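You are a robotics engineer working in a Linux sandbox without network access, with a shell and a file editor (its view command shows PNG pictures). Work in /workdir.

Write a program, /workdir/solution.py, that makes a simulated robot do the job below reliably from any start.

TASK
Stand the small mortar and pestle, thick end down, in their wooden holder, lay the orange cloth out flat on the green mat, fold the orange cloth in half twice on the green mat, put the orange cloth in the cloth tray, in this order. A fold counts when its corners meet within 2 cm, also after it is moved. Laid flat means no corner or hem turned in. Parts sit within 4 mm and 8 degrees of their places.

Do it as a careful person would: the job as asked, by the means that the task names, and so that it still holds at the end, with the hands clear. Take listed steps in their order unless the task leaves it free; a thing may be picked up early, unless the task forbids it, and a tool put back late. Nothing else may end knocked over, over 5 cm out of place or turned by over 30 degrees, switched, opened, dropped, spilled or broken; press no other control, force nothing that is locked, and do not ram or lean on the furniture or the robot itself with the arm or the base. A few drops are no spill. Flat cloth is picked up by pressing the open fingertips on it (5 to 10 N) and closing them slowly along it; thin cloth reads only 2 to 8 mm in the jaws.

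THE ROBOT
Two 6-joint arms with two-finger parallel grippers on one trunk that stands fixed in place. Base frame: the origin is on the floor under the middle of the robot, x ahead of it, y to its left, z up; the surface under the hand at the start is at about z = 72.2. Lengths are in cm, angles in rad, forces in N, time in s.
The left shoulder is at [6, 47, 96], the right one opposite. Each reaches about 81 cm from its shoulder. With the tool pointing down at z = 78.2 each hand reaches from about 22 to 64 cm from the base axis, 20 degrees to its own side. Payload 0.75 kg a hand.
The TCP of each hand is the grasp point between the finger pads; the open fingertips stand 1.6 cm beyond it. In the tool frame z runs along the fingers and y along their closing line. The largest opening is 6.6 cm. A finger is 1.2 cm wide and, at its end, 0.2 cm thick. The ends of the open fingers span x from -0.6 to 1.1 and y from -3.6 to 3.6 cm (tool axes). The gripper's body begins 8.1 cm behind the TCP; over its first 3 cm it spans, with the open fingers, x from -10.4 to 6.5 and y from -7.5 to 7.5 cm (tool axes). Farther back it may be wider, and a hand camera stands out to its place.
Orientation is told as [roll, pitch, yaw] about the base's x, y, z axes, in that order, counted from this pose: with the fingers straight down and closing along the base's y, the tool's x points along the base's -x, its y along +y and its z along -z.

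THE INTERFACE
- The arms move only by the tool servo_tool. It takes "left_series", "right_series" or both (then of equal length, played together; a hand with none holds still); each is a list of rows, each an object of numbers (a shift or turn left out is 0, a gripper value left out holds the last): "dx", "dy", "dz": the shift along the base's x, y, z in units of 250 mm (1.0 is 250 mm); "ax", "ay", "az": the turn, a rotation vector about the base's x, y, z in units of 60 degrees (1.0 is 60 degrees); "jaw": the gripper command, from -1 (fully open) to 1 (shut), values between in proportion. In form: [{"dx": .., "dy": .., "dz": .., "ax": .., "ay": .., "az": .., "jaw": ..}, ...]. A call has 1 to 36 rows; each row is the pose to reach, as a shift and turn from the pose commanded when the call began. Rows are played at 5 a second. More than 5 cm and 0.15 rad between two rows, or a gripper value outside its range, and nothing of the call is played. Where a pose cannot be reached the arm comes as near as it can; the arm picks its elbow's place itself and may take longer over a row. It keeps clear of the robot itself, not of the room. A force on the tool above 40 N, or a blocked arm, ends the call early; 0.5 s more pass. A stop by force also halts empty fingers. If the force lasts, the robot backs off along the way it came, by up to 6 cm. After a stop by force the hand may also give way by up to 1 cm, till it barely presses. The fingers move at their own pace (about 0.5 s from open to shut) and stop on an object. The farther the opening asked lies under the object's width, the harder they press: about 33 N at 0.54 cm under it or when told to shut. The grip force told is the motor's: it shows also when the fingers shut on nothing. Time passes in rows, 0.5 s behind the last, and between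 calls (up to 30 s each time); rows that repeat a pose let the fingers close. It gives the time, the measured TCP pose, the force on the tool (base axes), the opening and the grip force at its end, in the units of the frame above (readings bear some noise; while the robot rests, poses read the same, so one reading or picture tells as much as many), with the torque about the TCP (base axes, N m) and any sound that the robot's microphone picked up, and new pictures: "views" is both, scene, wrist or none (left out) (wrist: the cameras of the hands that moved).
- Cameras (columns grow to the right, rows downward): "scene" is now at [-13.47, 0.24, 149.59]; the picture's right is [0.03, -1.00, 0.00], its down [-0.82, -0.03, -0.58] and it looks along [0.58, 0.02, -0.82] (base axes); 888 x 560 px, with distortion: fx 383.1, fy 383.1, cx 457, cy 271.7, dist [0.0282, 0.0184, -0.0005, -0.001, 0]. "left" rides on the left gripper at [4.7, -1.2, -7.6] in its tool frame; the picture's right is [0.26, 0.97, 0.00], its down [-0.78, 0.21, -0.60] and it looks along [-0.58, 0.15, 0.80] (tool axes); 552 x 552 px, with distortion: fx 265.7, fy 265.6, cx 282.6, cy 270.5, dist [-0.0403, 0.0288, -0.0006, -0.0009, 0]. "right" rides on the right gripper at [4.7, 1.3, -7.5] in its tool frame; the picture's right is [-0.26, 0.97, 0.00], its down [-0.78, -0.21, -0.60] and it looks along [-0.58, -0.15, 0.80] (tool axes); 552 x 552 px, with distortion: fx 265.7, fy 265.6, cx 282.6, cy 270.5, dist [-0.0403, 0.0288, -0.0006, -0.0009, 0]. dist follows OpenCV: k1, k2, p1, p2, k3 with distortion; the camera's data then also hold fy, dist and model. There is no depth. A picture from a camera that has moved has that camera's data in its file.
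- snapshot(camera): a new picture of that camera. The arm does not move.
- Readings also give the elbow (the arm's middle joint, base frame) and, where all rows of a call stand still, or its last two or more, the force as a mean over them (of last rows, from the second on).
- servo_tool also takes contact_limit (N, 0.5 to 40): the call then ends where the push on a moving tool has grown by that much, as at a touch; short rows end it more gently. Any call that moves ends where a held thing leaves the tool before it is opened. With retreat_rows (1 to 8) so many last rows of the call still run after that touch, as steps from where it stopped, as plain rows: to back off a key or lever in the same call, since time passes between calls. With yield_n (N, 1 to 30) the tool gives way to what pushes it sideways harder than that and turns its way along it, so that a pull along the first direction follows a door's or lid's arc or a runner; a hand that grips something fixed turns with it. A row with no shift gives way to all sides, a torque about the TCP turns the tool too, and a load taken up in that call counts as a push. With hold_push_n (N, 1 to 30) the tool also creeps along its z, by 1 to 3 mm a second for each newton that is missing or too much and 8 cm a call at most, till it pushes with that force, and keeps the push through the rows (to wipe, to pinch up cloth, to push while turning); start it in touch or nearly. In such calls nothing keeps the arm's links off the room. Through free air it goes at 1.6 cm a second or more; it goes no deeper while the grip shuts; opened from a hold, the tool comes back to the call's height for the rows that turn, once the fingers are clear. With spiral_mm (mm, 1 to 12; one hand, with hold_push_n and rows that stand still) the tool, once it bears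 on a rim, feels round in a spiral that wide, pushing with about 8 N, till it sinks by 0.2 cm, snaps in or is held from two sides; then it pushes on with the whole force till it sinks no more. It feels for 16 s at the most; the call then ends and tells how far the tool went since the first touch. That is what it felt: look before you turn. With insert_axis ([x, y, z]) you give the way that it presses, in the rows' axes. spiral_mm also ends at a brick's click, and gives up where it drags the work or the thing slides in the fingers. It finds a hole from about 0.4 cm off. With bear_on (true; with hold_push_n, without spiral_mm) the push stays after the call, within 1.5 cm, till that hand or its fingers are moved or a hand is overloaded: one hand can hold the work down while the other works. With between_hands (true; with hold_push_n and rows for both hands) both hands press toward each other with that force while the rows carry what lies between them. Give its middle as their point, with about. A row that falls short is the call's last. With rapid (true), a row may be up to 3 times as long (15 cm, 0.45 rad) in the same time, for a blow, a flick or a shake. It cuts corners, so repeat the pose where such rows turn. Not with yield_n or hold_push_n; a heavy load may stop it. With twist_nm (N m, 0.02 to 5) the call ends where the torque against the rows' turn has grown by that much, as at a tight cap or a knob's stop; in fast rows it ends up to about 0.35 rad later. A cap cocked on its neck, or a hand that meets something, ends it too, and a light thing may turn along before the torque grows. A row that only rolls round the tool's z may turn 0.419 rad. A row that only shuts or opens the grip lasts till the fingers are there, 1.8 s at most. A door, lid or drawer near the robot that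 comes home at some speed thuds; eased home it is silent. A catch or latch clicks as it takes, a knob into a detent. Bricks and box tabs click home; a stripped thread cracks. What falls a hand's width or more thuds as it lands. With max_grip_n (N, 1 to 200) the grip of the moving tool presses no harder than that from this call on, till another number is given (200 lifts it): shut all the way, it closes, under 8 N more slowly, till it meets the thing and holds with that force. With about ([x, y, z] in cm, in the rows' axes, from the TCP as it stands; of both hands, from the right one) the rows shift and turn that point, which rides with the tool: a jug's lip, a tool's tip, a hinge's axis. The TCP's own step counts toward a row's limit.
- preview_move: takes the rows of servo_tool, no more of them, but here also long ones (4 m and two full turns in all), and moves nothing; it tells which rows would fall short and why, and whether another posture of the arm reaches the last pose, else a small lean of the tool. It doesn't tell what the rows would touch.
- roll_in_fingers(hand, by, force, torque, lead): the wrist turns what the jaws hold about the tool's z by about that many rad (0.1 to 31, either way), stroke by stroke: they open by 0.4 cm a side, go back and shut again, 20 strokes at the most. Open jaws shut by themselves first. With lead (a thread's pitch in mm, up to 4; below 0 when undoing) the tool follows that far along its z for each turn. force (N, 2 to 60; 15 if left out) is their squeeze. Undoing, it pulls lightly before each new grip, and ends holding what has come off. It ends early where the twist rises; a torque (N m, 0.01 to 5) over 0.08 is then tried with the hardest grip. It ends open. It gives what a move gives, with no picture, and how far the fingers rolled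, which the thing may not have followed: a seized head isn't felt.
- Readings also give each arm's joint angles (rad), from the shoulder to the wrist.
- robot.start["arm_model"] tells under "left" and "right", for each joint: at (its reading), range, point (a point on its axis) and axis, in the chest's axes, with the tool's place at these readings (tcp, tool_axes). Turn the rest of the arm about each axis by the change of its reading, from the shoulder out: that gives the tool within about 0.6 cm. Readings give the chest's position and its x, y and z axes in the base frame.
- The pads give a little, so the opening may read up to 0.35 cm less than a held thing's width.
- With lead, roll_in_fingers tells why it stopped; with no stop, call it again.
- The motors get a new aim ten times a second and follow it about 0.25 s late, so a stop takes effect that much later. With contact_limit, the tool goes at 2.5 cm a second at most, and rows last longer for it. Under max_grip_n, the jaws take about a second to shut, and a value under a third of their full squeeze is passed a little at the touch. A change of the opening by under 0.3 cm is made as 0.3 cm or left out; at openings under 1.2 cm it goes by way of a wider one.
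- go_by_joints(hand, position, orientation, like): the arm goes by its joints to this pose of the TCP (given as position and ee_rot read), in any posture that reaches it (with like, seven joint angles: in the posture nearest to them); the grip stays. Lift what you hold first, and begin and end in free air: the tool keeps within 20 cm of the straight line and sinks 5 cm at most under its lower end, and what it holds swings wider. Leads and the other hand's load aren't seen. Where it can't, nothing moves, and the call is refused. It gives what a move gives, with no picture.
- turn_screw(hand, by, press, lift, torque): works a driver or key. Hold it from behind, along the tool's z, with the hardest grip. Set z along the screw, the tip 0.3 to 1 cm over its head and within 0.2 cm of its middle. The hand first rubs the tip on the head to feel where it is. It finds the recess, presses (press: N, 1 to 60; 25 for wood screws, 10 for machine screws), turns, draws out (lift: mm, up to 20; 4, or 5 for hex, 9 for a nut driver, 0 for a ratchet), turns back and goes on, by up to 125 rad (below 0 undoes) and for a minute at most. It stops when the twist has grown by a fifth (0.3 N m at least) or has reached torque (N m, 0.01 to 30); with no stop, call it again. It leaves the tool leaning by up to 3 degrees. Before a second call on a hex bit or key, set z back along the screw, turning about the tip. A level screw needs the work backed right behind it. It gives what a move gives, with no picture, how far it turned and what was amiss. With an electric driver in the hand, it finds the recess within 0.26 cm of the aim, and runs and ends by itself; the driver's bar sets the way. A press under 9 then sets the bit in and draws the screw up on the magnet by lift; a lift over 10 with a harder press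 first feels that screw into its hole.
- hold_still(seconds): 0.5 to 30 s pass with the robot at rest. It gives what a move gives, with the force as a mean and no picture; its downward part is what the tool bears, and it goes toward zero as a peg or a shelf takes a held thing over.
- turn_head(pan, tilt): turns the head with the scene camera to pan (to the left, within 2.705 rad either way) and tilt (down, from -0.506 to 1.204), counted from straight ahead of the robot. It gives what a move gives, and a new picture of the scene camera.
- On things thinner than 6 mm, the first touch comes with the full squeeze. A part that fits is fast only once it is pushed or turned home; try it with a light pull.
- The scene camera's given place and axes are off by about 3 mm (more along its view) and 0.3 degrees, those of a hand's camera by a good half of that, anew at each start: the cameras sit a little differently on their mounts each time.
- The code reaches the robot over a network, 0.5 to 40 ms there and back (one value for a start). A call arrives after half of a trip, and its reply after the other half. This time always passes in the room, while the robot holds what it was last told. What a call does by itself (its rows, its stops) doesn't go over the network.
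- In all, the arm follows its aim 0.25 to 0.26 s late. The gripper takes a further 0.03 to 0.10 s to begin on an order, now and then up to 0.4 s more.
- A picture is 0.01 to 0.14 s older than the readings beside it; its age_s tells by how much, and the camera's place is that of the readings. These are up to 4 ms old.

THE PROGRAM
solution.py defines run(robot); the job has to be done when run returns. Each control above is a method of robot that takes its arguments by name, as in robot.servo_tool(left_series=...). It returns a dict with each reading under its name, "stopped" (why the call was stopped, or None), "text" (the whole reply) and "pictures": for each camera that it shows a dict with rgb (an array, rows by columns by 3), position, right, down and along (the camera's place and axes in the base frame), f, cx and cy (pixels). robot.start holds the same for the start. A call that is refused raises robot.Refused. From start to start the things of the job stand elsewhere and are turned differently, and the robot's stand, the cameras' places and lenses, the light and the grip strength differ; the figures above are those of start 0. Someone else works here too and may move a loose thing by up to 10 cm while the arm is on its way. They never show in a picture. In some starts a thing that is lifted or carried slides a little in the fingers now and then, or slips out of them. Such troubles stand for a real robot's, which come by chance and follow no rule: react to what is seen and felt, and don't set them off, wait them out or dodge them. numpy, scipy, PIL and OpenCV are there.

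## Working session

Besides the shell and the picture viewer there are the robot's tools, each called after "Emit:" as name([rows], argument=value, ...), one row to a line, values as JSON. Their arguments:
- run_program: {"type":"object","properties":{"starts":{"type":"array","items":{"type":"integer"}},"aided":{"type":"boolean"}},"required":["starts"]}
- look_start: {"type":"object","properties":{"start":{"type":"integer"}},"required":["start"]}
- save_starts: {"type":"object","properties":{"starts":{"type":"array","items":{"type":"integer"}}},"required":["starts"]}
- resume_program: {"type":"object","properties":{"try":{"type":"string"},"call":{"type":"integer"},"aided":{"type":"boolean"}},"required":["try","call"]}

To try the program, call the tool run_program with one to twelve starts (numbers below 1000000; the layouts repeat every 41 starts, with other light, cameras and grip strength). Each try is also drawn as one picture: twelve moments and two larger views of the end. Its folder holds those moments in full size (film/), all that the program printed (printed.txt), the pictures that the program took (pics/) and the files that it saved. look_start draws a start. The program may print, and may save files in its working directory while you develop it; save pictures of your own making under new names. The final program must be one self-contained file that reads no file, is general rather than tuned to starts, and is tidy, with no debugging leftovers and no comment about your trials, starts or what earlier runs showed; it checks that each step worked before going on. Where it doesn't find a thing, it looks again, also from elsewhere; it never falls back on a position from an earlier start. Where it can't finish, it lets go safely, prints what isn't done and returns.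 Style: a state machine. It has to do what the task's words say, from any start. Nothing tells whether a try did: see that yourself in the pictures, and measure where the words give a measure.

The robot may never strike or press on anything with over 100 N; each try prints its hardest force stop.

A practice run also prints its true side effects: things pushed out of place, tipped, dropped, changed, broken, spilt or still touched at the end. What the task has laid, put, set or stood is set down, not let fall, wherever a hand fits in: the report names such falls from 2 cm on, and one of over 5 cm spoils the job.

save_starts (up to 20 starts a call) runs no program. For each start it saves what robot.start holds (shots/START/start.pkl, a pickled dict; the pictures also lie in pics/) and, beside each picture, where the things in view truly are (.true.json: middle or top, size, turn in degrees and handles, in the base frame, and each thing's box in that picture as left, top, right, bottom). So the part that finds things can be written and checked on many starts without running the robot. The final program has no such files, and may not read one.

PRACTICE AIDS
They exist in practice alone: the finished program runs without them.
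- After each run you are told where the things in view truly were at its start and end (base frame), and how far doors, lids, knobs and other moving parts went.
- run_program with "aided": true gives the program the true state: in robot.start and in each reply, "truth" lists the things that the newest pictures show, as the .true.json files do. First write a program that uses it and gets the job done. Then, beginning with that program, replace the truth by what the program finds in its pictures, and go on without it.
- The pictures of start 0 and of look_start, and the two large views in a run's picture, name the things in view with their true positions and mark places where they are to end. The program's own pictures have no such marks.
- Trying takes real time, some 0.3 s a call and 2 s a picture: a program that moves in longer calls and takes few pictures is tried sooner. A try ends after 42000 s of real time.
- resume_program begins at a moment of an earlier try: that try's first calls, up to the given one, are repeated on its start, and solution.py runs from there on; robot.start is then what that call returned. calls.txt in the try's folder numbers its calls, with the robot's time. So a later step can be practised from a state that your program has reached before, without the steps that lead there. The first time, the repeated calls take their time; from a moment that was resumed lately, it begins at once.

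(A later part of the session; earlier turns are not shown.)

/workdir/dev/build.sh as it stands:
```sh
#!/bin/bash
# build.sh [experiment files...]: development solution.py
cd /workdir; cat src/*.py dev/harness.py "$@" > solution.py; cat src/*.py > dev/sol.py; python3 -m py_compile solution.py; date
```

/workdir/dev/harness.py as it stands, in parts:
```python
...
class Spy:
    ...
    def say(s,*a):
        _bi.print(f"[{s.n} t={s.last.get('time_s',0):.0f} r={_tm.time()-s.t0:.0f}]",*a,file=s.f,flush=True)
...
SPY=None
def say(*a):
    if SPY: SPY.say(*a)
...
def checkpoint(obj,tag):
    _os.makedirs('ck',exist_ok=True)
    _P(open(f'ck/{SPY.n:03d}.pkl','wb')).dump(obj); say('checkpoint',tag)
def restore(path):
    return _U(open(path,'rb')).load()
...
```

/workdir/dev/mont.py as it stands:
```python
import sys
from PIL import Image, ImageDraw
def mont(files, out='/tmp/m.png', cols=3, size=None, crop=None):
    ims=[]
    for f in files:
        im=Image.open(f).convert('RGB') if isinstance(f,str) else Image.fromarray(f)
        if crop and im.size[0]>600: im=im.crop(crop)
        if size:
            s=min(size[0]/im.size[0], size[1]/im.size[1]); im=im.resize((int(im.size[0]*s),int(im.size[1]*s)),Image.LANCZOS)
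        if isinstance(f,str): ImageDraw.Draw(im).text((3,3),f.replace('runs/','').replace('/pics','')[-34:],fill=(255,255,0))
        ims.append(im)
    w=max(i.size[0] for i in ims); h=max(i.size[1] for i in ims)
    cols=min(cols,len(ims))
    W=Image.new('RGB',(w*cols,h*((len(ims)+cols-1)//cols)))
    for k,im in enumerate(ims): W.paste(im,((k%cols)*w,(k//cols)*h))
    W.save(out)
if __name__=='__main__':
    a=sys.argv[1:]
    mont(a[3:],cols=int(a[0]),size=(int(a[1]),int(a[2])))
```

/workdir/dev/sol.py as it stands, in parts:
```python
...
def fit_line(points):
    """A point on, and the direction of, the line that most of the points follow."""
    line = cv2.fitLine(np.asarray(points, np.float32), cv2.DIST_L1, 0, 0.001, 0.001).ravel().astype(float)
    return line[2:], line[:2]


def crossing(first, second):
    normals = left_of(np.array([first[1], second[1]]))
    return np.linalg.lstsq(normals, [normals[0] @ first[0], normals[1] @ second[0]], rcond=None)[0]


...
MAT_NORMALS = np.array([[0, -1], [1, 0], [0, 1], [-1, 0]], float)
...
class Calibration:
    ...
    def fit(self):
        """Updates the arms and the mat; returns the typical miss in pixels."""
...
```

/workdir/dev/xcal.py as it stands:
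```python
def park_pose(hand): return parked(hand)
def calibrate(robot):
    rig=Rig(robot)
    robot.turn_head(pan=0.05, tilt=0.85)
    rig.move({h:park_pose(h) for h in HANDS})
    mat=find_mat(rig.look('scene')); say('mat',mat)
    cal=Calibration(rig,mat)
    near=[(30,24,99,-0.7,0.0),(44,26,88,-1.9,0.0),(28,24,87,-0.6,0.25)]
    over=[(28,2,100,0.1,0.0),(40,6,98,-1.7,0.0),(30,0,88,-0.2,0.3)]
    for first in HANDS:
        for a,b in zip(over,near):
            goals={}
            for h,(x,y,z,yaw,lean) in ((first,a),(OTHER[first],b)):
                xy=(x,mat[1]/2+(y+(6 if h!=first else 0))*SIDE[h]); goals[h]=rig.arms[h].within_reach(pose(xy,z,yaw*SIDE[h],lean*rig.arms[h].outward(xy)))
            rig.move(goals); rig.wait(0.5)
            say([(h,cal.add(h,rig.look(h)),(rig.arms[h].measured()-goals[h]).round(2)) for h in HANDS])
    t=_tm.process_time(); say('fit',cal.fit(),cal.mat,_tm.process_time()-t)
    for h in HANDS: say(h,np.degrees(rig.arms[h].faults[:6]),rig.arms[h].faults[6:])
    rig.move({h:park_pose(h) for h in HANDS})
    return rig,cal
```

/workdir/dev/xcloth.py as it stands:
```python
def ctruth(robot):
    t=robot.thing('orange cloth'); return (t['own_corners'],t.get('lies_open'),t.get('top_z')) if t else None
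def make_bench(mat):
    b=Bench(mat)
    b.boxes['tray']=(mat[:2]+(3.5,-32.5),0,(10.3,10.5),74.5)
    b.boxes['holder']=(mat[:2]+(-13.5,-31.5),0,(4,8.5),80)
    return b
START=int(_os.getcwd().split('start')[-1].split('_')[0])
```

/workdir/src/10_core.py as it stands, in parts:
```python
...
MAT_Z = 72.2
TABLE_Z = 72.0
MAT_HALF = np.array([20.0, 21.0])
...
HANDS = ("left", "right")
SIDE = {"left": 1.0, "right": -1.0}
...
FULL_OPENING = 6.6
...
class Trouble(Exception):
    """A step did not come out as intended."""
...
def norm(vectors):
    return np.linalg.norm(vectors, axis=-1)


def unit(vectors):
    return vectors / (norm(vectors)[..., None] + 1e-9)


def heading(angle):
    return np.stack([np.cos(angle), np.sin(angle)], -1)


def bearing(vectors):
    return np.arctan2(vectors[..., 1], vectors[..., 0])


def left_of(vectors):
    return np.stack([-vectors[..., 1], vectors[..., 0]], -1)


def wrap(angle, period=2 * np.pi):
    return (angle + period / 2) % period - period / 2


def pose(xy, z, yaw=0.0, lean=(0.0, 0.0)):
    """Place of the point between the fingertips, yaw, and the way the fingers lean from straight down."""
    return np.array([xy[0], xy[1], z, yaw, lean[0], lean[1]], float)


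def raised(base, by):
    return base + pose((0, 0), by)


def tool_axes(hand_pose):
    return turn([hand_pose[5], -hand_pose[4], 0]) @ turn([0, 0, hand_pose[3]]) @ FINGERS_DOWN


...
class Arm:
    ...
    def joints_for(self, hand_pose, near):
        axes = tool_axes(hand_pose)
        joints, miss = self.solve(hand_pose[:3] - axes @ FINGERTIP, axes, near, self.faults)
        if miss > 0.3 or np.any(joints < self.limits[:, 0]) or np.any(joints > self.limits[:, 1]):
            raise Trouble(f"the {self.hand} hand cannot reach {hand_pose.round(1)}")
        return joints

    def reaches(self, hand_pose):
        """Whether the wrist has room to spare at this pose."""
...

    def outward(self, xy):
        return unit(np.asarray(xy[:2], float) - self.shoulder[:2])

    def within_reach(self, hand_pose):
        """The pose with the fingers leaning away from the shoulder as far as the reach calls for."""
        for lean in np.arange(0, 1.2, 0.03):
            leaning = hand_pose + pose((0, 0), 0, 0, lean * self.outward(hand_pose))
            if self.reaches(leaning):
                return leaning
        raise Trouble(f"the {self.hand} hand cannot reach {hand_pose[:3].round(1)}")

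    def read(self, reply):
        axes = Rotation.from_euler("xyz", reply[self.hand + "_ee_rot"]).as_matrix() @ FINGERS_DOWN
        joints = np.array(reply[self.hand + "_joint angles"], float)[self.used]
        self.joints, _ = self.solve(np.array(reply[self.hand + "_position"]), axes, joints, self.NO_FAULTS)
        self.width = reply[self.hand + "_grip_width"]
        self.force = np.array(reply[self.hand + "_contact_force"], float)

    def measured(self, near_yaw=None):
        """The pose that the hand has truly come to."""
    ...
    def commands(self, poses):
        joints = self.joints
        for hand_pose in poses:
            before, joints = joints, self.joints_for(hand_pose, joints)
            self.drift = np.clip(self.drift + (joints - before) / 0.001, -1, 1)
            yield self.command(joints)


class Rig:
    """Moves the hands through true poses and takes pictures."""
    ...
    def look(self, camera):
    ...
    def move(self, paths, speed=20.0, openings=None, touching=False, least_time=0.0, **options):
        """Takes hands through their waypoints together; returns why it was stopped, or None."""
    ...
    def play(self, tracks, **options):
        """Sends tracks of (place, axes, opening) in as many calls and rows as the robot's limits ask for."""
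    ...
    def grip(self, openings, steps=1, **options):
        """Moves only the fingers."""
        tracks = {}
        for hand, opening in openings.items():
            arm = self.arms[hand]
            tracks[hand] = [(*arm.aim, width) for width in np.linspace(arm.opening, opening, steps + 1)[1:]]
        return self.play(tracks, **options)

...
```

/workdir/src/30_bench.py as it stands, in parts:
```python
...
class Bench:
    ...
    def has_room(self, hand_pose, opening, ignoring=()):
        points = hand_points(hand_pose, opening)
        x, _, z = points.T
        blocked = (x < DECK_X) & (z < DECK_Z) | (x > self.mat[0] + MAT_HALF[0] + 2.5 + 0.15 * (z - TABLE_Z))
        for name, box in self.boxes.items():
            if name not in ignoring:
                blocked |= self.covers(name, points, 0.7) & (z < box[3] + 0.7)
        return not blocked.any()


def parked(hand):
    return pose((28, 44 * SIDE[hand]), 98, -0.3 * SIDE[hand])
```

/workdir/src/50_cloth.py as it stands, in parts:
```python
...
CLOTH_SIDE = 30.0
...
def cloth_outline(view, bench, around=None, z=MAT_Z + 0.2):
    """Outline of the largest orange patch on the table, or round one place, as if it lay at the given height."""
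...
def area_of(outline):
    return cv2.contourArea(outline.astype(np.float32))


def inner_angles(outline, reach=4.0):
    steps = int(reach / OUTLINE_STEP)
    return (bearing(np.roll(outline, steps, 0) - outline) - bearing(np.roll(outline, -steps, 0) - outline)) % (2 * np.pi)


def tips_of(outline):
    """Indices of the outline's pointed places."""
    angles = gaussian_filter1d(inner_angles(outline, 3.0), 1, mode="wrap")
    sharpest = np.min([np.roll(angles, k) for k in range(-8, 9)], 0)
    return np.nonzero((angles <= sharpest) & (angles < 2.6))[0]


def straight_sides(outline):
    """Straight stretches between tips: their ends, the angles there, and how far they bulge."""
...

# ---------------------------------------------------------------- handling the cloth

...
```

```bash
cd /workdir && python3 - <<'E'
s=open('src/10_core.py').read()
s=s.replace('''    def outward(self, xy):''','''    def can_take(self, hand_pose):
        """Whether the arm comes to this pose in its usual posture, clear of the joints' ends."""
        if not self.reaches(hand_pose):
            return False
        swing = bearing(self.outward(hand_pose))
        usual = np.array([SIDE[self.hand] * swing, 0.3, 1.3, 0.0, 1.4, SIDE[self.hand] * (swing - hand_pose[3])])
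        try:
            joints = self.joints_for(hand_pose, usual)
        except Trouble:
            return False
        return abs(joints[3]) < 2.0 and 0.15 < joints[4] < self.limits[4, 1] - 0.1 and abs(joints[5]) < 2.9

    def outward(self, xy):''')
s=s.replace('''def tool_axes(''','''def shifted(base, by, lean=(0.0, 0.0)):
    return base + pose(by, 0, 0, lean)


def backed_off(base, by):
    return base - by * np.r_[tool_axes(base)[:, 2], 0, 0, 0]


def tool_axes(''')
s=s.replace('''def wrap(''','''def turned(vectors, angle):
    return vectors * np.cos(angle) + left_of(vectors) * np.sin(angle)


def wrap(''')
open('src/10_core.py','w').write(s)
s=open('src/30_bench.py').read()
s=s.replace("MAT_HALF[0] + 2.5 + 0.15 * (z - TABLE_Z))","MAT_HALF[0] + 4)")
open('src/30_bench.py','w').write(s)
s=open('src/50_cloth.py').read()
s=s[:s.index("# ---------------------------------------------------------------- handling the cloth")]
s+='''def rectangle_of(outline):
    """Near right, far right, far left and near left corner of the four lines that an outline follows."""
    angle = wrap(np.radians(cv2.minAreaRect(outline.astype(np.float32))[2]), np.pi / 2)
    lines = []
    for normal in turned(MAT_NORMALS, angle):
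        out, along = outline @ normal, outline @ left_of(normal)
        central = np.abs(2 * along - along.max() - along.min()) < 0.8 * np.ptp(along)
        lines.append(fit_line(outline[central & (out > out.max() - 0.3 * np.ptp(out))]))
    return np.array([crossing(lines[i - 1], lines[i]) for i in range(4)])


def side_lengths(corners):
    return norm(np.roll(corners, -1, 0) - corners)


def forward_of(corners):
    return unit(corners[1] + corners[2] - corners[0] - corners[3])


def depth_inside(outline, points):
    contour = outline.astype(np.float32)
    return np.array([cv2.pointPolygonTest(contour, point, True) for point in np.asarray(points, float).tolist()])


def tip_near(view, bench, xy):
    """The cloth's tip near a place, seen from close by."""
    outline = cloth_outline(view, bench, xy)
    tips = [] if outline is None else [i for i in tips_of(outline) if norm(outline[i] - xy) < 4]
    if not tips:
        raise Trouble("the cloth is not where it was")
    angles = inner_angles(outline)
    best = min(tips, key=lambda i: norm(outline[i] - xy) + 2 * angles[i])
    sides = [fit_line(np.roll(outline, -best, 0)[way * np.arange(4, 15)]) for way in (1, -1)]
    sharp = crossing(*sides)
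    return sharp if norm(sharp - outline[best]) < 1.0 else outline[best]


'''
open('src/50_cloth.py','w').write(s)
E
cat > src/60_handle.py <<'E'
# ---------------------------------------------------------------- handling the cloth

LAYER = 0.2
PINCH_FORCE = 5.0
SLIDE_FORCE = 3.0
EMPTY_WIDTH = 0.1
NEAR_HEM_X = 26.4
AHEAD = np.array([1.0, 0.0])


class Pinch:
    """A hold on a hem: one fingertip pins the cloth a bite inside it while the other sweeps the hem up."""

    def __init__(self, hand, spot, out, along, bite, tilt, lean=0.0):
        self.hand, self.spot, self.out, self.along = hand, spot, out, along
        self.bite, self.tilt, self.lean = bite, tilt, lean
        self.opening = bite + 1.3

    def posed(self, xy, z, tilt, angle=0.0):
        """The hand's pose with the hem turned by an angle and the fingers tilted toward the way out."""
        along, out = turned(self.along, angle), turned(self.out, angle)
        usual = -0.8 * SIDE[self.hand]
        return pose(xy, z, usual + wrap(bearing(along) - usual), self.lean * along + tilt * out)

    def closing(self, opening):
        return self.posed(self.spot + self.out * opening / 2, MAT_Z + LAYER + 0.4 * self.lean, -self.tilt)

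    def fits(self, rig, bench):
        """Leans the hand along the hem till it reaches and has room; tells whether that worked."""
        for self.lean in np.arange(self.lean, 0.8, 0.04):
            poses = [raised(self.closing(opening), -0.3) for opening in (self.opening, 0.0)]
            if all(bench.has_room(each, self.opening) and rig.arms[self.hand].can_take(each) for each in poses):
                return True
        return False


def corner_pinch(hand, tip, angle, along, out, bite, tilt, inset=1.4):
    inset += bite / np.tan(np.clip(angle, 0.7, np.pi / 2))
    pinch = Pinch(hand, tip + along * inset - out * bite, out, along, bite, tilt)
    pinch.tip = tip
    return pinch


def side_pinches(rig, bench, ends, angles, bite, tilt, inset=1.4):
    """Pinches at both ends of a side that runs counter-clockwise round the cloth, or None if they don't fit."""
    way = unit(ends[1] - ends[0])
    hands = HANDS if way[1] < 0 else HANDS[::-1]
    pair = [corner_pinch(hand, tip, angle, along, -left_of(way), bite, tilt, inset)
            for hand, tip, angle, along in zip(hands, ends, angles, (way, -way))]
    span = norm(pair[0].spot - pair[1].spot)
    for pinch in pair:
        pinch.lean = max(0.05, np.arccos(min(1.0, (span - 6) / 30)) - np.pi / 4)
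    return pair if abs(way[1]) > 0.6 and all(pinch.fits(rig, bench) for pinch in pair) else None


def reachable(rig, paths):
    return {hand: [rig.arms[hand].within_reach(each) for each in np.atleast_2d(path)] for hand, path in paths.items()}


def travel(rig, paths, **options):
    """A move that nothing should stop."""
    stopped = rig.move(reachable(rig, paths), **options)
    if stopped:
        raise Trouble(stopped)


def withdraw(rig, hands=HANDS):
    """Takes open hands up and out of the scene camera's view."""
    paths = {}
    for hand in hands:
        now = rig.arms[hand].goal
        if norm(now - parked(hand)) > 0.5:
            paths[hand] = [backed_off(now, np.clip(82 - now[2], 0, 9)), parked(hand)]
    if paths:
        travel(rig, paths)


def aim_at_tips(rig, bench, pinches):
    """Looks at the tips from close by and moves the pinches to where the tips really are."""
    hovers = {pinch.hand: backed_off(pinch.closing(pinch.opening), 7) for pinch in pinches}
    travel(rig, {hand: [raised(hover, 5), hover] for hand, hover in hovers.items()},
           openings=dict.fromkeys(hovers, FULL_OPENING))
    for pinch in pinches:
        tip = tip_near(rig.look(pinch.hand), bench, pinch.tip)
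        pinch.spot, pinch.tip = pinch.spot + tip - pinch.tip, tip


def take_hems(rig, pinches):
    """Presses the open fingertips down and closes them, with the inner fingertip standing still."""
    opening = pinches[0].opening
    starts = {pinch.hand: pinch.closing(opening) for pinch in pinches}
    travel(rig, {hand: backed_off(start, 3.5) for hand, start in starts.items()}, openings=dict.fromkeys(starts, opening))
    rig.move({hand: raised(start, 0.1) for hand, start in starts.items()}, speed=6, touching=True)
    openings = np.r_[[opening] * 3, np.linspace(opening, 0, int(opening / 0.4) + 1), 0, 0]
    tracks = {}
    for pinch in pinches:
        aims = rig.arms[pinch.hand].commands([pinch.closing(each) for each in np.r_[openings[1:], 0]])
        tracks[pinch.hand] = [(*aim, each) for aim, each in zip(aims, openings)]
    if rig.play(tracks, hold_push_n=PINCH_FORCE):
        rig.grip(dict.fromkeys(starts, 0.0))
    for pinch in pinches:
        rig.arms[pinch.hand].goal = pinch.closing(0.0)


def carry(rig, paths, speed=14.0):
    """Moves hands that hold the cloth, and makes sure that they still do."""
    paths = reachable(rig, paths)
    for _ in range(3):
        stopped = rig.move(paths, speed=speed)
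        if any(rig.arms[hand].width < EMPTY_WIDTH for hand in paths):
            raise Trouble("the cloth is not in the fingers")
        if not stopped:
            return
        hand = next(iter(paths))
        nearest = np.argmin(norm(np.array(paths[hand])[:, :3] - rig.arms[hand].goal[:3]))
        paths = {hand: path[nearest:] for hand, path in paths.items()}
    raise Trouble(stopped)


def drop_hems(rig, hands, way, bite):
    """Opens the fingers just above the table and strokes the upright hems over, so that they fall flat."""
    starts = {hand: rig.arms[hand].goal for hand in hands}
    rig.move(reachable(rig, {hand: shifted(start, 0.5 * way) for hand, start in starts.items()}),
             openings=dict.fromkeys(hands, 1.6))
    rig.move(reachable(rig, {hand: shifted(start, (bite + 1.6) * way, 0.1 * way) for hand, start in starts.items()}),
             speed=6)


def laying_curve(run, drop):
    """Ways gone and heights left along which a hanging cloth comes down stretched."""
    shares = np.linspace(0, 1, 9)
    return zip(run * shares, drop * (1 - shares ** 1.25) ** 0.8)


def slide(rig, bench, outline, middle, goal, angle):
    """Slides the cloth under two fingertips so that its middle comes to the goal, turned by an angle."""
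    low, high = outline.min(0), outline.max(0)
    spots = np.mgrid[low[0]:high[0]:0.7, low[1]:high[1]:0.7].reshape(2, -1).T
    spots = spots[depth_inside(outline, spots) > 2.6] - middle
    furthest = bench.mat[0] + MAT_HALF[0] + 1 - norm(outline - middle).max()
    detour = min(0.0, furthest - (middle[0] + goal[0]) / 2) * min(1.0, abs(angle)) * AHEAD
    shares = np.linspace(0, 1, 7)
    middles = middle + np.outer(shares, goal - middle) + np.outer(np.sin(np.pi * shares), detour)

    def path_of(hand, lean):
        arm = rig.arms[hand]
        for spot in spots[np.argsort(-SIDE[hand] * spots @ heading(np.pi / 2 - angle / 2) + 0.1 * norm(spots))]:
            places = [at + turned(spot, share * angle) for at, share in zip(middles, shares)]
            path = [pose(xy, MAT_Z + 2 * LAYER, 0.0, lean * arm.outward(xy)) for xy in places]
            if all(arm.reaches(each) and bench.has_room(each, 0.0) for each in path):
                return path
        return None

    for lean in (0.45, 0.6, 0.75):
        paths = {hand: path_of(hand, lean) for hand in HANDS}
        if all(paths.values()) and all(map(hands_apart, zip(*paths.values()))):
            break
    else:
        raise Trouble("the hands cannot slide the cloth from where it lies")
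    shut = dict.fromkeys(HANDS, 0.0)
    travel(rig, {hand: [backed_off(path[0], 10), raised(path[0], 2)] for hand, path in paths.items()}, openings=shut)
    rig.move({hand: path[0] for hand, path in paths.items()}, speed=6, touching=True)
    rig.grip(shut, steps=2, hold_push_n=SLIDE_FORCE)
    rig.move(paths, speed=8, touching=True, hold_push_n=SLIDE_FORCE)
    withdraw(rig)


E
cat > src/80_job.py <<'E'
# ---------------------------------------------------------------- the job

class Job:
    """The state machine: each state is a method that returns the next state."""

    def __init__(self, robot):
        self.rig = Rig(robot)
        self.bench = None
        self.outline = None
        self.last_held = []

    def see_cloth(self, z=MAT_Z + LAYER):
        withdraw(self.rig)
        self.outline = cloth_outline(self.rig.look("scene"), self.bench, z=z)
        if self.outline is None:
            raise Trouble("the cloth is not in sight")
        return self.outline

    def lane(self):
        """The y on which the cloth is laid and folded: on the mat, and near the robot's middle."""
        return np.clip(0.0, self.bench.mat[1] - 4, self.bench.mat[1] + 4)

    def judge_cloth(self):
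        outline = self.see_cloth()
        if area_of(outline) > 0.9 * CLOTH_SIDE ** 2:
            corners = rectangle_of(outline)
            if side_lengths(corners).min() > CLOTH_SIDE - 1 and depth_inside(outline, corners).min() > -1.2:
                return self.fold_once
        return self.spread if self.last_held and area_of(outline) > 0.36 * CLOTH_SIDE ** 2 else self.draw_out

    def draw_out(self):
        """Hangs the cloth from one tip and draws it out across the mat."""
        rig, bench, outline = self.rig, self.bench, self.outline
        angles = inner_angles(outline)
        behind = np.mean(self.last_held, 0) if self.last_held else outline.mean(0)
        choices = []
        for i in tips_of(outline):
            for way in (1, -1):
                along = unit(outline[(i + 16 * way) % len(outline)] - outline[i])
                pinch = corner_pinch("left", outline[i], angles[i], along, -way * left_of(along), 2.0, 0.15)
                if pinch.fits(rig, bench):
                    choices.append((4 * angles[i] - norm(outline[i] - behind) + 3 * pinch.lean + along[1], pinch))
        if not choices:
            raise Trouble("no tip of the cloth is within reach")
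        pinch = min(choices, key=lambda choice: choice[0])[1]
        aim_at_tips(rig, bench, [pinch])
        take_hems(rig, [pinch])
        start = np.array([41.0, max(bench.mat[1] - 17, -14.0)])
        above = (pinch.spot + start) / 2
        carry(rig, {"left": [raised(pinch.closing(0.0), 4), pose(0.6 * pinch.spot + 0.4 * above, 95, -0.6)]})
        carry(rig, {"left": [pose(above, 113, -0.3), pose(start, 113, 0.0)]}, speed=18)
        carry(rig, {"left": [pose(start + (0, gone), MAT_Z + 1.2 + left, 0.0) for gone, left in laying_curve(46, 38)]})
        self.last_held = [rig.arms["left"].goal[:2]]
        drop_hems(rig, ["left"], left_of(AHEAD), pinch.bite)
        return self.judge_cloth

    def spread(self):
        """Hangs the cloth from both ends of the side that looks most like a hem, and lays it on the mat."""
        rig, bench = self.rig, self.bench

        def doubt(side):
            ends, angles, bulge = side
            extra = norm(ends[1] - ends[0]) - CLOTH_SIDE
            same = len(self.last_held) == 2 and all(norm(ends - held).min() < 6 for held in self.last_held)
            return max(-0.1 * extra, 0.15 * extra) + 0.8 * np.abs(angles - 1.6).sum() + 0.4 * bulge + 2 * same

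        side = min(straight_sides(self.outline), key=doubt, default=None)
        if side is None or doubt(side) > 3.5:
            return self.draw_out
        ends, angles, _ = side
        out = -left_of(unit(ends[1] - ends[0]))
        pinches = side_pinches(rig, bench, ends, angles, 1.8, 0.1)
        if pinches is None:
            middle = self.outline.mean(0)
            facing, hem_x = (np.pi, NEAR_HEM_X + 1.5) if out[0] < 0.35 else (0.0, 52.0)
            angle = wrap(facing - bearing(out))
            slide(rig, bench, self.outline, middle, (hem_x, self.lane() + 3) - turned(ends.mean(0) - middle, angle), angle)
            self.last_held = self.last_held[:1]
            return self.judge_cloth
        aim_at_tips(rig, bench, pinches)
        take_hems(rig, pinches)
        angle = wrap(-bearing(out), np.pi)
        middle = (pinches[0].spot + pinches[1].spot) / 2

        def through(stations):
            return {pinch.hand: [pinch.posed(xy + turned(pinch.spot - middle, share * angle), z,
                                             lean * np.sign(out[0]), share * angle) for xy, z, lean, share in stations]
                    for pinch in pinches}

        centre = np.array([34.0, self.lane()])
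        start = np.array([max(21.0, bench.mat[0] - MAT_HALF[0] + 1), self.lane()])
        run = NEAR_HEM_X + CLOTH_SIDE - pinches[0].bite - start[0] + np.clip(bench.mat[0] - 38, 0, 1)
        carry(rig, through([(middle - out, MAT_Z + 4, 0, 0), ((middle + centre) / 2, 92, 0, 0.5)]))
        carry(rig, through([(centre, 106, 0, 1), (start, 104, 0, 1)]))
        carry(rig, through([(start + (gone, 0), MAT_Z + 1.1 + left, 0.3 * gone / run, 1)
                            for gone, left in laying_curve(run, 28)]))
        self.last_held = [rig.arms[hand].goal[:2] for hand in HANDS]
        drop_hems(rig, HANDS, AHEAD, pinches[0].bite)
        return self.judge_cloth

    def line_up(self):
        """Slides the flat or once folded cloth till its long sides run ahead from the near hem's place."""
        for _ in range(4):
            corners = rectangle_of(self.outline)
            lengths, angle = side_lengths(corners), -bearing(forward_of(corners))
            if lengths[0] < 0.8 * lengths[1]:
                angle -= np.copysign(np.pi / 2, angle)
            goal = np.array([NEAR_HEM_X + 0.3 + CLOTH_SIDE / 2, self.lane()])
            off = corners.mean(0) - goal
            if abs(angle) < 0.06 and -0.5 < off[0] < 1.2 and abs(off[1]) < 2:
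                return corners
            slide(self.rig, self.bench, self.outline, corners.mean(0), goal, angle)
            self.see_cloth()
        raise Trouble("the cloth does not slide into place")

    def fold(self, bite, tilt, inset, layers):
        """Takes the near hem over to the far one."""
        rig, bench = self.rig, self.bench
        corners = self.line_up()
        ahead = forward_of(corners)
        pinches = side_pinches(rig, bench, corners[[3, 0]], [np.pi / 2] * 2, bite, tilt, inset)
        if pinches is None:
            raise Trouble("the near hem is out of reach")
        aim_at_tips(rig, bench, pinches)
        take_hems(rig, pinches)
        run = CLOTH_SIDE - 2 * bite
        top = MAT_Z + layers * LAYER

        def through(stations):
            return {pinch.hand: [pinch.posed(pinch.spot + ahead * run * share, top + height, -lean)
                                 for share, height, lean in stations] for pinch in pinches}

        carry(rig, through([(0.04, 2.5, tilt), (0.2, 7.5, tilt)]), speed=10)
        for pinch in pinches:
            rig.look(pinch.hand)
        carry(rig, through([(0.35, 11, 0.1), (0.5, 12.5, 0.2), (0.75, 9.5, 0.3)]), speed=12)
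        targets = np.array([tip_near(rig.look(pinch.hand), bench, corners[2 if pinch.hand == "left" else 1])
                            for pinch in pinches])
        misses = targets - [pinch.tip + CLOTH_SIDE * ahead for pinch in pinches]
        for pinch, miss in zip(pinches, misses):
            pinch.spot = pinch.spot + ahead * (miss @ ahead) + left_of(ahead) * (misses.mean(0) @ left_of(ahead))
        carry(rig, through([(0.92, 4.2, 0.35), (1.0, 0.8 + layers * LAYER, 0.35)]), speed=10)
        for pinch in pinches:
            rig.look(pinch.hand)
        drop_hems(rig, HANDS, ahead, bite)

    def fold_once(self):
        self.fold(1.8, 0.08, 1.4, 1)
        self.see_cloth()
        return self.fold_again

    def fold_again(self):
        self.fold(2.4, 0.15, 2.0, 2)
        self.see_cloth()
        return self.put_in_tray

    def put_in_tray(self):
        """Turns the packet's fold toward the tray and draws the packet over the rim by it."""
        rig, bench = self.rig, self.bench
        tray, _, half, rim = bench.boxes["tray"]
        corners = rectangle_of(self.outline)
        slide(rig, bench, self.outline, corners.mean(0), np.array([tray[0], self.lane() - 2]),
              np.pi / 2 - bearing(forward_of(corners)))
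        corners = rectangle_of(self.see_cloth())
        along = forward_of(corners)
        out = -left_of(along)
        pinch = corner_pinch("right", corners[0], np.pi / 2, along, out, 2.6, 0.35, side_lengths(corners)[0] / 2)
        if not pinch.fits(rig, bench):
            raise Trouble("the folded cloth is out of reach")
        aim_at_tips(rig, bench, [pinch])
        take_hems(rig, [pinch])
        angle = -bearing(along)
        carry(rig, {"right": [pinch.posed(pinch.spot, MAT_Z + 3, -0.5),
                              pinch.posed(tray + (0, half[1] + 5), rim + 3.5, -0.7, angle)]}, speed=8)
        rig.look("right")
        carry(rig, {"right": [pinch.posed(tray + (0, -3), rim + 2.5, -0.7, angle)]}, speed=8)
        rig.look("right")
        carry(rig, {"right": [pinch.posed(tray + (0, -6), rim + 1, -0.65, angle),
                              pinch.posed(tray + (0, -6), rim - 1, -0.55, angle)]}, speed=6)
        rig.look("right")
        rig.move({"right": pinch.posed(tray + (0, -6.3), rim - 0.8, -0.55, angle)}, openings={"right": 2.2})
        travel(rig, {"right": pinch.posed(tray + (0, -10), rim + 2.5, -0.6, angle)}, speed=6)
        self.see_cloth()
        return None


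E
cat > dev/xjob.py <<'E'
import functools as _ft
def _short(x):
    if isinstance(x,np.ndarray): return x.round(2).ravel().tolist() if x.size<13 else f'<{len(x)}>'
    if isinstance(x,(list,tuple)): return [_short(y) for y in x]
    if isinstance(x,dict): return {k:_short(y) for k,y in x.items()}
    if isinstance(x,(float,np.floating)): return round(float(x),2)
    if isinstance(x,Pinch): return ('P',x.hand[0],_short(x.spot),_short(x.out),_short(x.lean))
    if isinstance(x,(Rig,Bench,View,Job)): return ''
    return getattr(x,'__name__',x)
def _watch(name,after=None):
    f=globals()[name]
    def g(*a,**k):
        r=f(*a,**k); say(' ',name,*[_short(x) for x in a if not isinstance(x,dict)],'->',_short(r),after(a) if after else ''); return r
    globals()[name]=g
_ws=lambda a:[x.width for x in a[0].arms.values()]
_watch('tip_near'); _watch('slide'); _watch('take_hems',lambda a:(_ws(a),[_short((x.measured()-x.goal)[:3]) for x in a[0].arms.values()])); _watch('carry',_ws)
_see=Job.see_cloth
def _see2(self,*a,**k):
    o=_see(self,*a,**k); m=''
    try: c=rectangle_of(o); m=_short([side_lengths(c),depth_inside(o,c)])
    except Exception: pass
    say('LOOK',round(area_of(o)),m,ctruth(SPY)); return o
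Job.see_cloth=_see2
def drive(job,state,limit=99,until=()):
    for k in range(limit):
        if state is None: return
        checkpoint((job,state.__name__),state.__name__)
        if state.__name__ in until: return
        try: state=state()
        except Trouble as e:
            say('TROUBLE',e); job.rig.look('scene')
            job.rig.grip(dict.fromkeys(HANDS,4)); state=job.judge_cloth
E
cat > dev/e12.py <<'E'
def main(robot):
    job=Job.__new__(Job)
    job.rig,bench,job.last_held=restore('/workdir/runs/013_start16/ck/018.pkl'); job.bench=make_bench(bench.mat)
    job.see_cloth(); drive(job,job.fold_again,2)
E
dev/build.sh dev/xcal.py dev/xcloth.py dev/xjob.py dev/e12.py
```

```text
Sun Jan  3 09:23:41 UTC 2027
```

Emit:
resume_program(try="013_start16", call=82, aided=true)

```text
start 16: the program ran to its end; ended at 172 s after 16 calls; force stops 0; side effects: none; picture: runs/017_start16/film.png
truly, at the start (base frame, cm): small cream mortar middle [24.8, 31.3, 73.7], turned -21.0 degrees; small cream pestle middle [26.2, 41.0, 75.5], turned 66.0 degrees; orange cloth middle [40.8, 33.9, 74.3], its own corners [[47.3, 31.9, 72.1], [40.1, 25.5, 72.1], [39.6, 29.5, 78.6], [41.8, 47.0, 72.2]], 22% lying open; green mat top [36.5, -2.0, 72.2], turned -90.0 degrees; cloth tray top [40.0, -34.5, 72.4], turned -90.0 degrees
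truly, at the end (base frame, cm): small cream mortar middle [24.8, 31.3, 73.7], turned -21.0 degrees; small cream pestle middle [26.2, 41.0, 75.5], turned 66.0 degrees; orange cloth middle [40.8, 1.1, 72.4], its own corners [[24.8, 8.1, 72.5], [25.8, 9.0, 72.5], [56.3, 8.8, 72.4], [56.1, 8.7, 72.3]], 50% lying open; green mat top [36.5, -2.0, 72.2], turned -90.0 degrees; cloth tray top [40.0, -34.5, 72.4], turned -90.0 degrees; wooden mortar holder middle [23.0, -33.5, 73.7], turned -90.0 degrees; cloth tray middle [40.0, -34.5, 73.2], turned -90.0 degrees
```

```bash
cd /workdir; dev/lg '017*' . 220; rm /tmp/m.png; python3 dev/vw.py 6 260 '017_start16:*'
```

```text
== 017_start16
[1 t=146 r=1] LOOK 517 [[16.6, 32.0, 15.93, 31.84], [-0.39, -0.61, 0.01, -0.6]] [[27.9, -19.1, 72.5], [26.9, -18.1, 72.6], [27.7, 12.5, 72.6], [27.9, 12.4, 72.3]], 0.52, 73.9
[1 t=146 r=1] checkpoint fold_again
[5 t=154 r=15] TEXT right hand out of reach, approached as far as the arm can: row 7 row 7: the arm can't take that pose from this posture; short by 0.5 cm and 0.0 rad
[6 t=157 r=20] slide <383> [36.34, -3.95] [41.7, 0.0] -1.54 -> None 
[7 t=157 r=21] LOOK 517 [[16.46, 31.96, 15.92, 32.24], [-0.58, -0.73, -0.11, -0.65]] [[23.5, -12.8, 72.4], [23.2, -11.5, 72.5], [38.2, 15.3, 72.5], [38.3, 15.2, 72.3]], 0.52, 73.8
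[12 t=170 r=43] slide <380> [38.54, -2.94] [41.7, 0.0] -1.07 -> None 
[13 t=170 r=44] LOOK 504 [[32.01, 16.08, 31.99, 15.73], [-1.15, -0.45, -0.54, -0.56]] [[24.8, 8.1, 72.5], [25.8, 9.0, 72.5], [56.3, 8.8, 72.4], [56.1, 8.7, 72.3]], 0.5, 73.8
[13 t=170 r=44] TROUBLE the near hem is out of reach
[15 t=172 r=46] checkpoint judge_cloth
[16 t=172 r=46] LOOK 504 [[32.0, 16.08, 32.0, 15.73], [-1.15, -0.45, -0.54, -0.56]] [[24.8, 8.1, 72.5], [25.8, 9.0, 72.5], [56.3, 8.8, 72.4], [56.1, 8.7, 72.3]], 0.5, 73.8
[16 t=172 r=46] end
```

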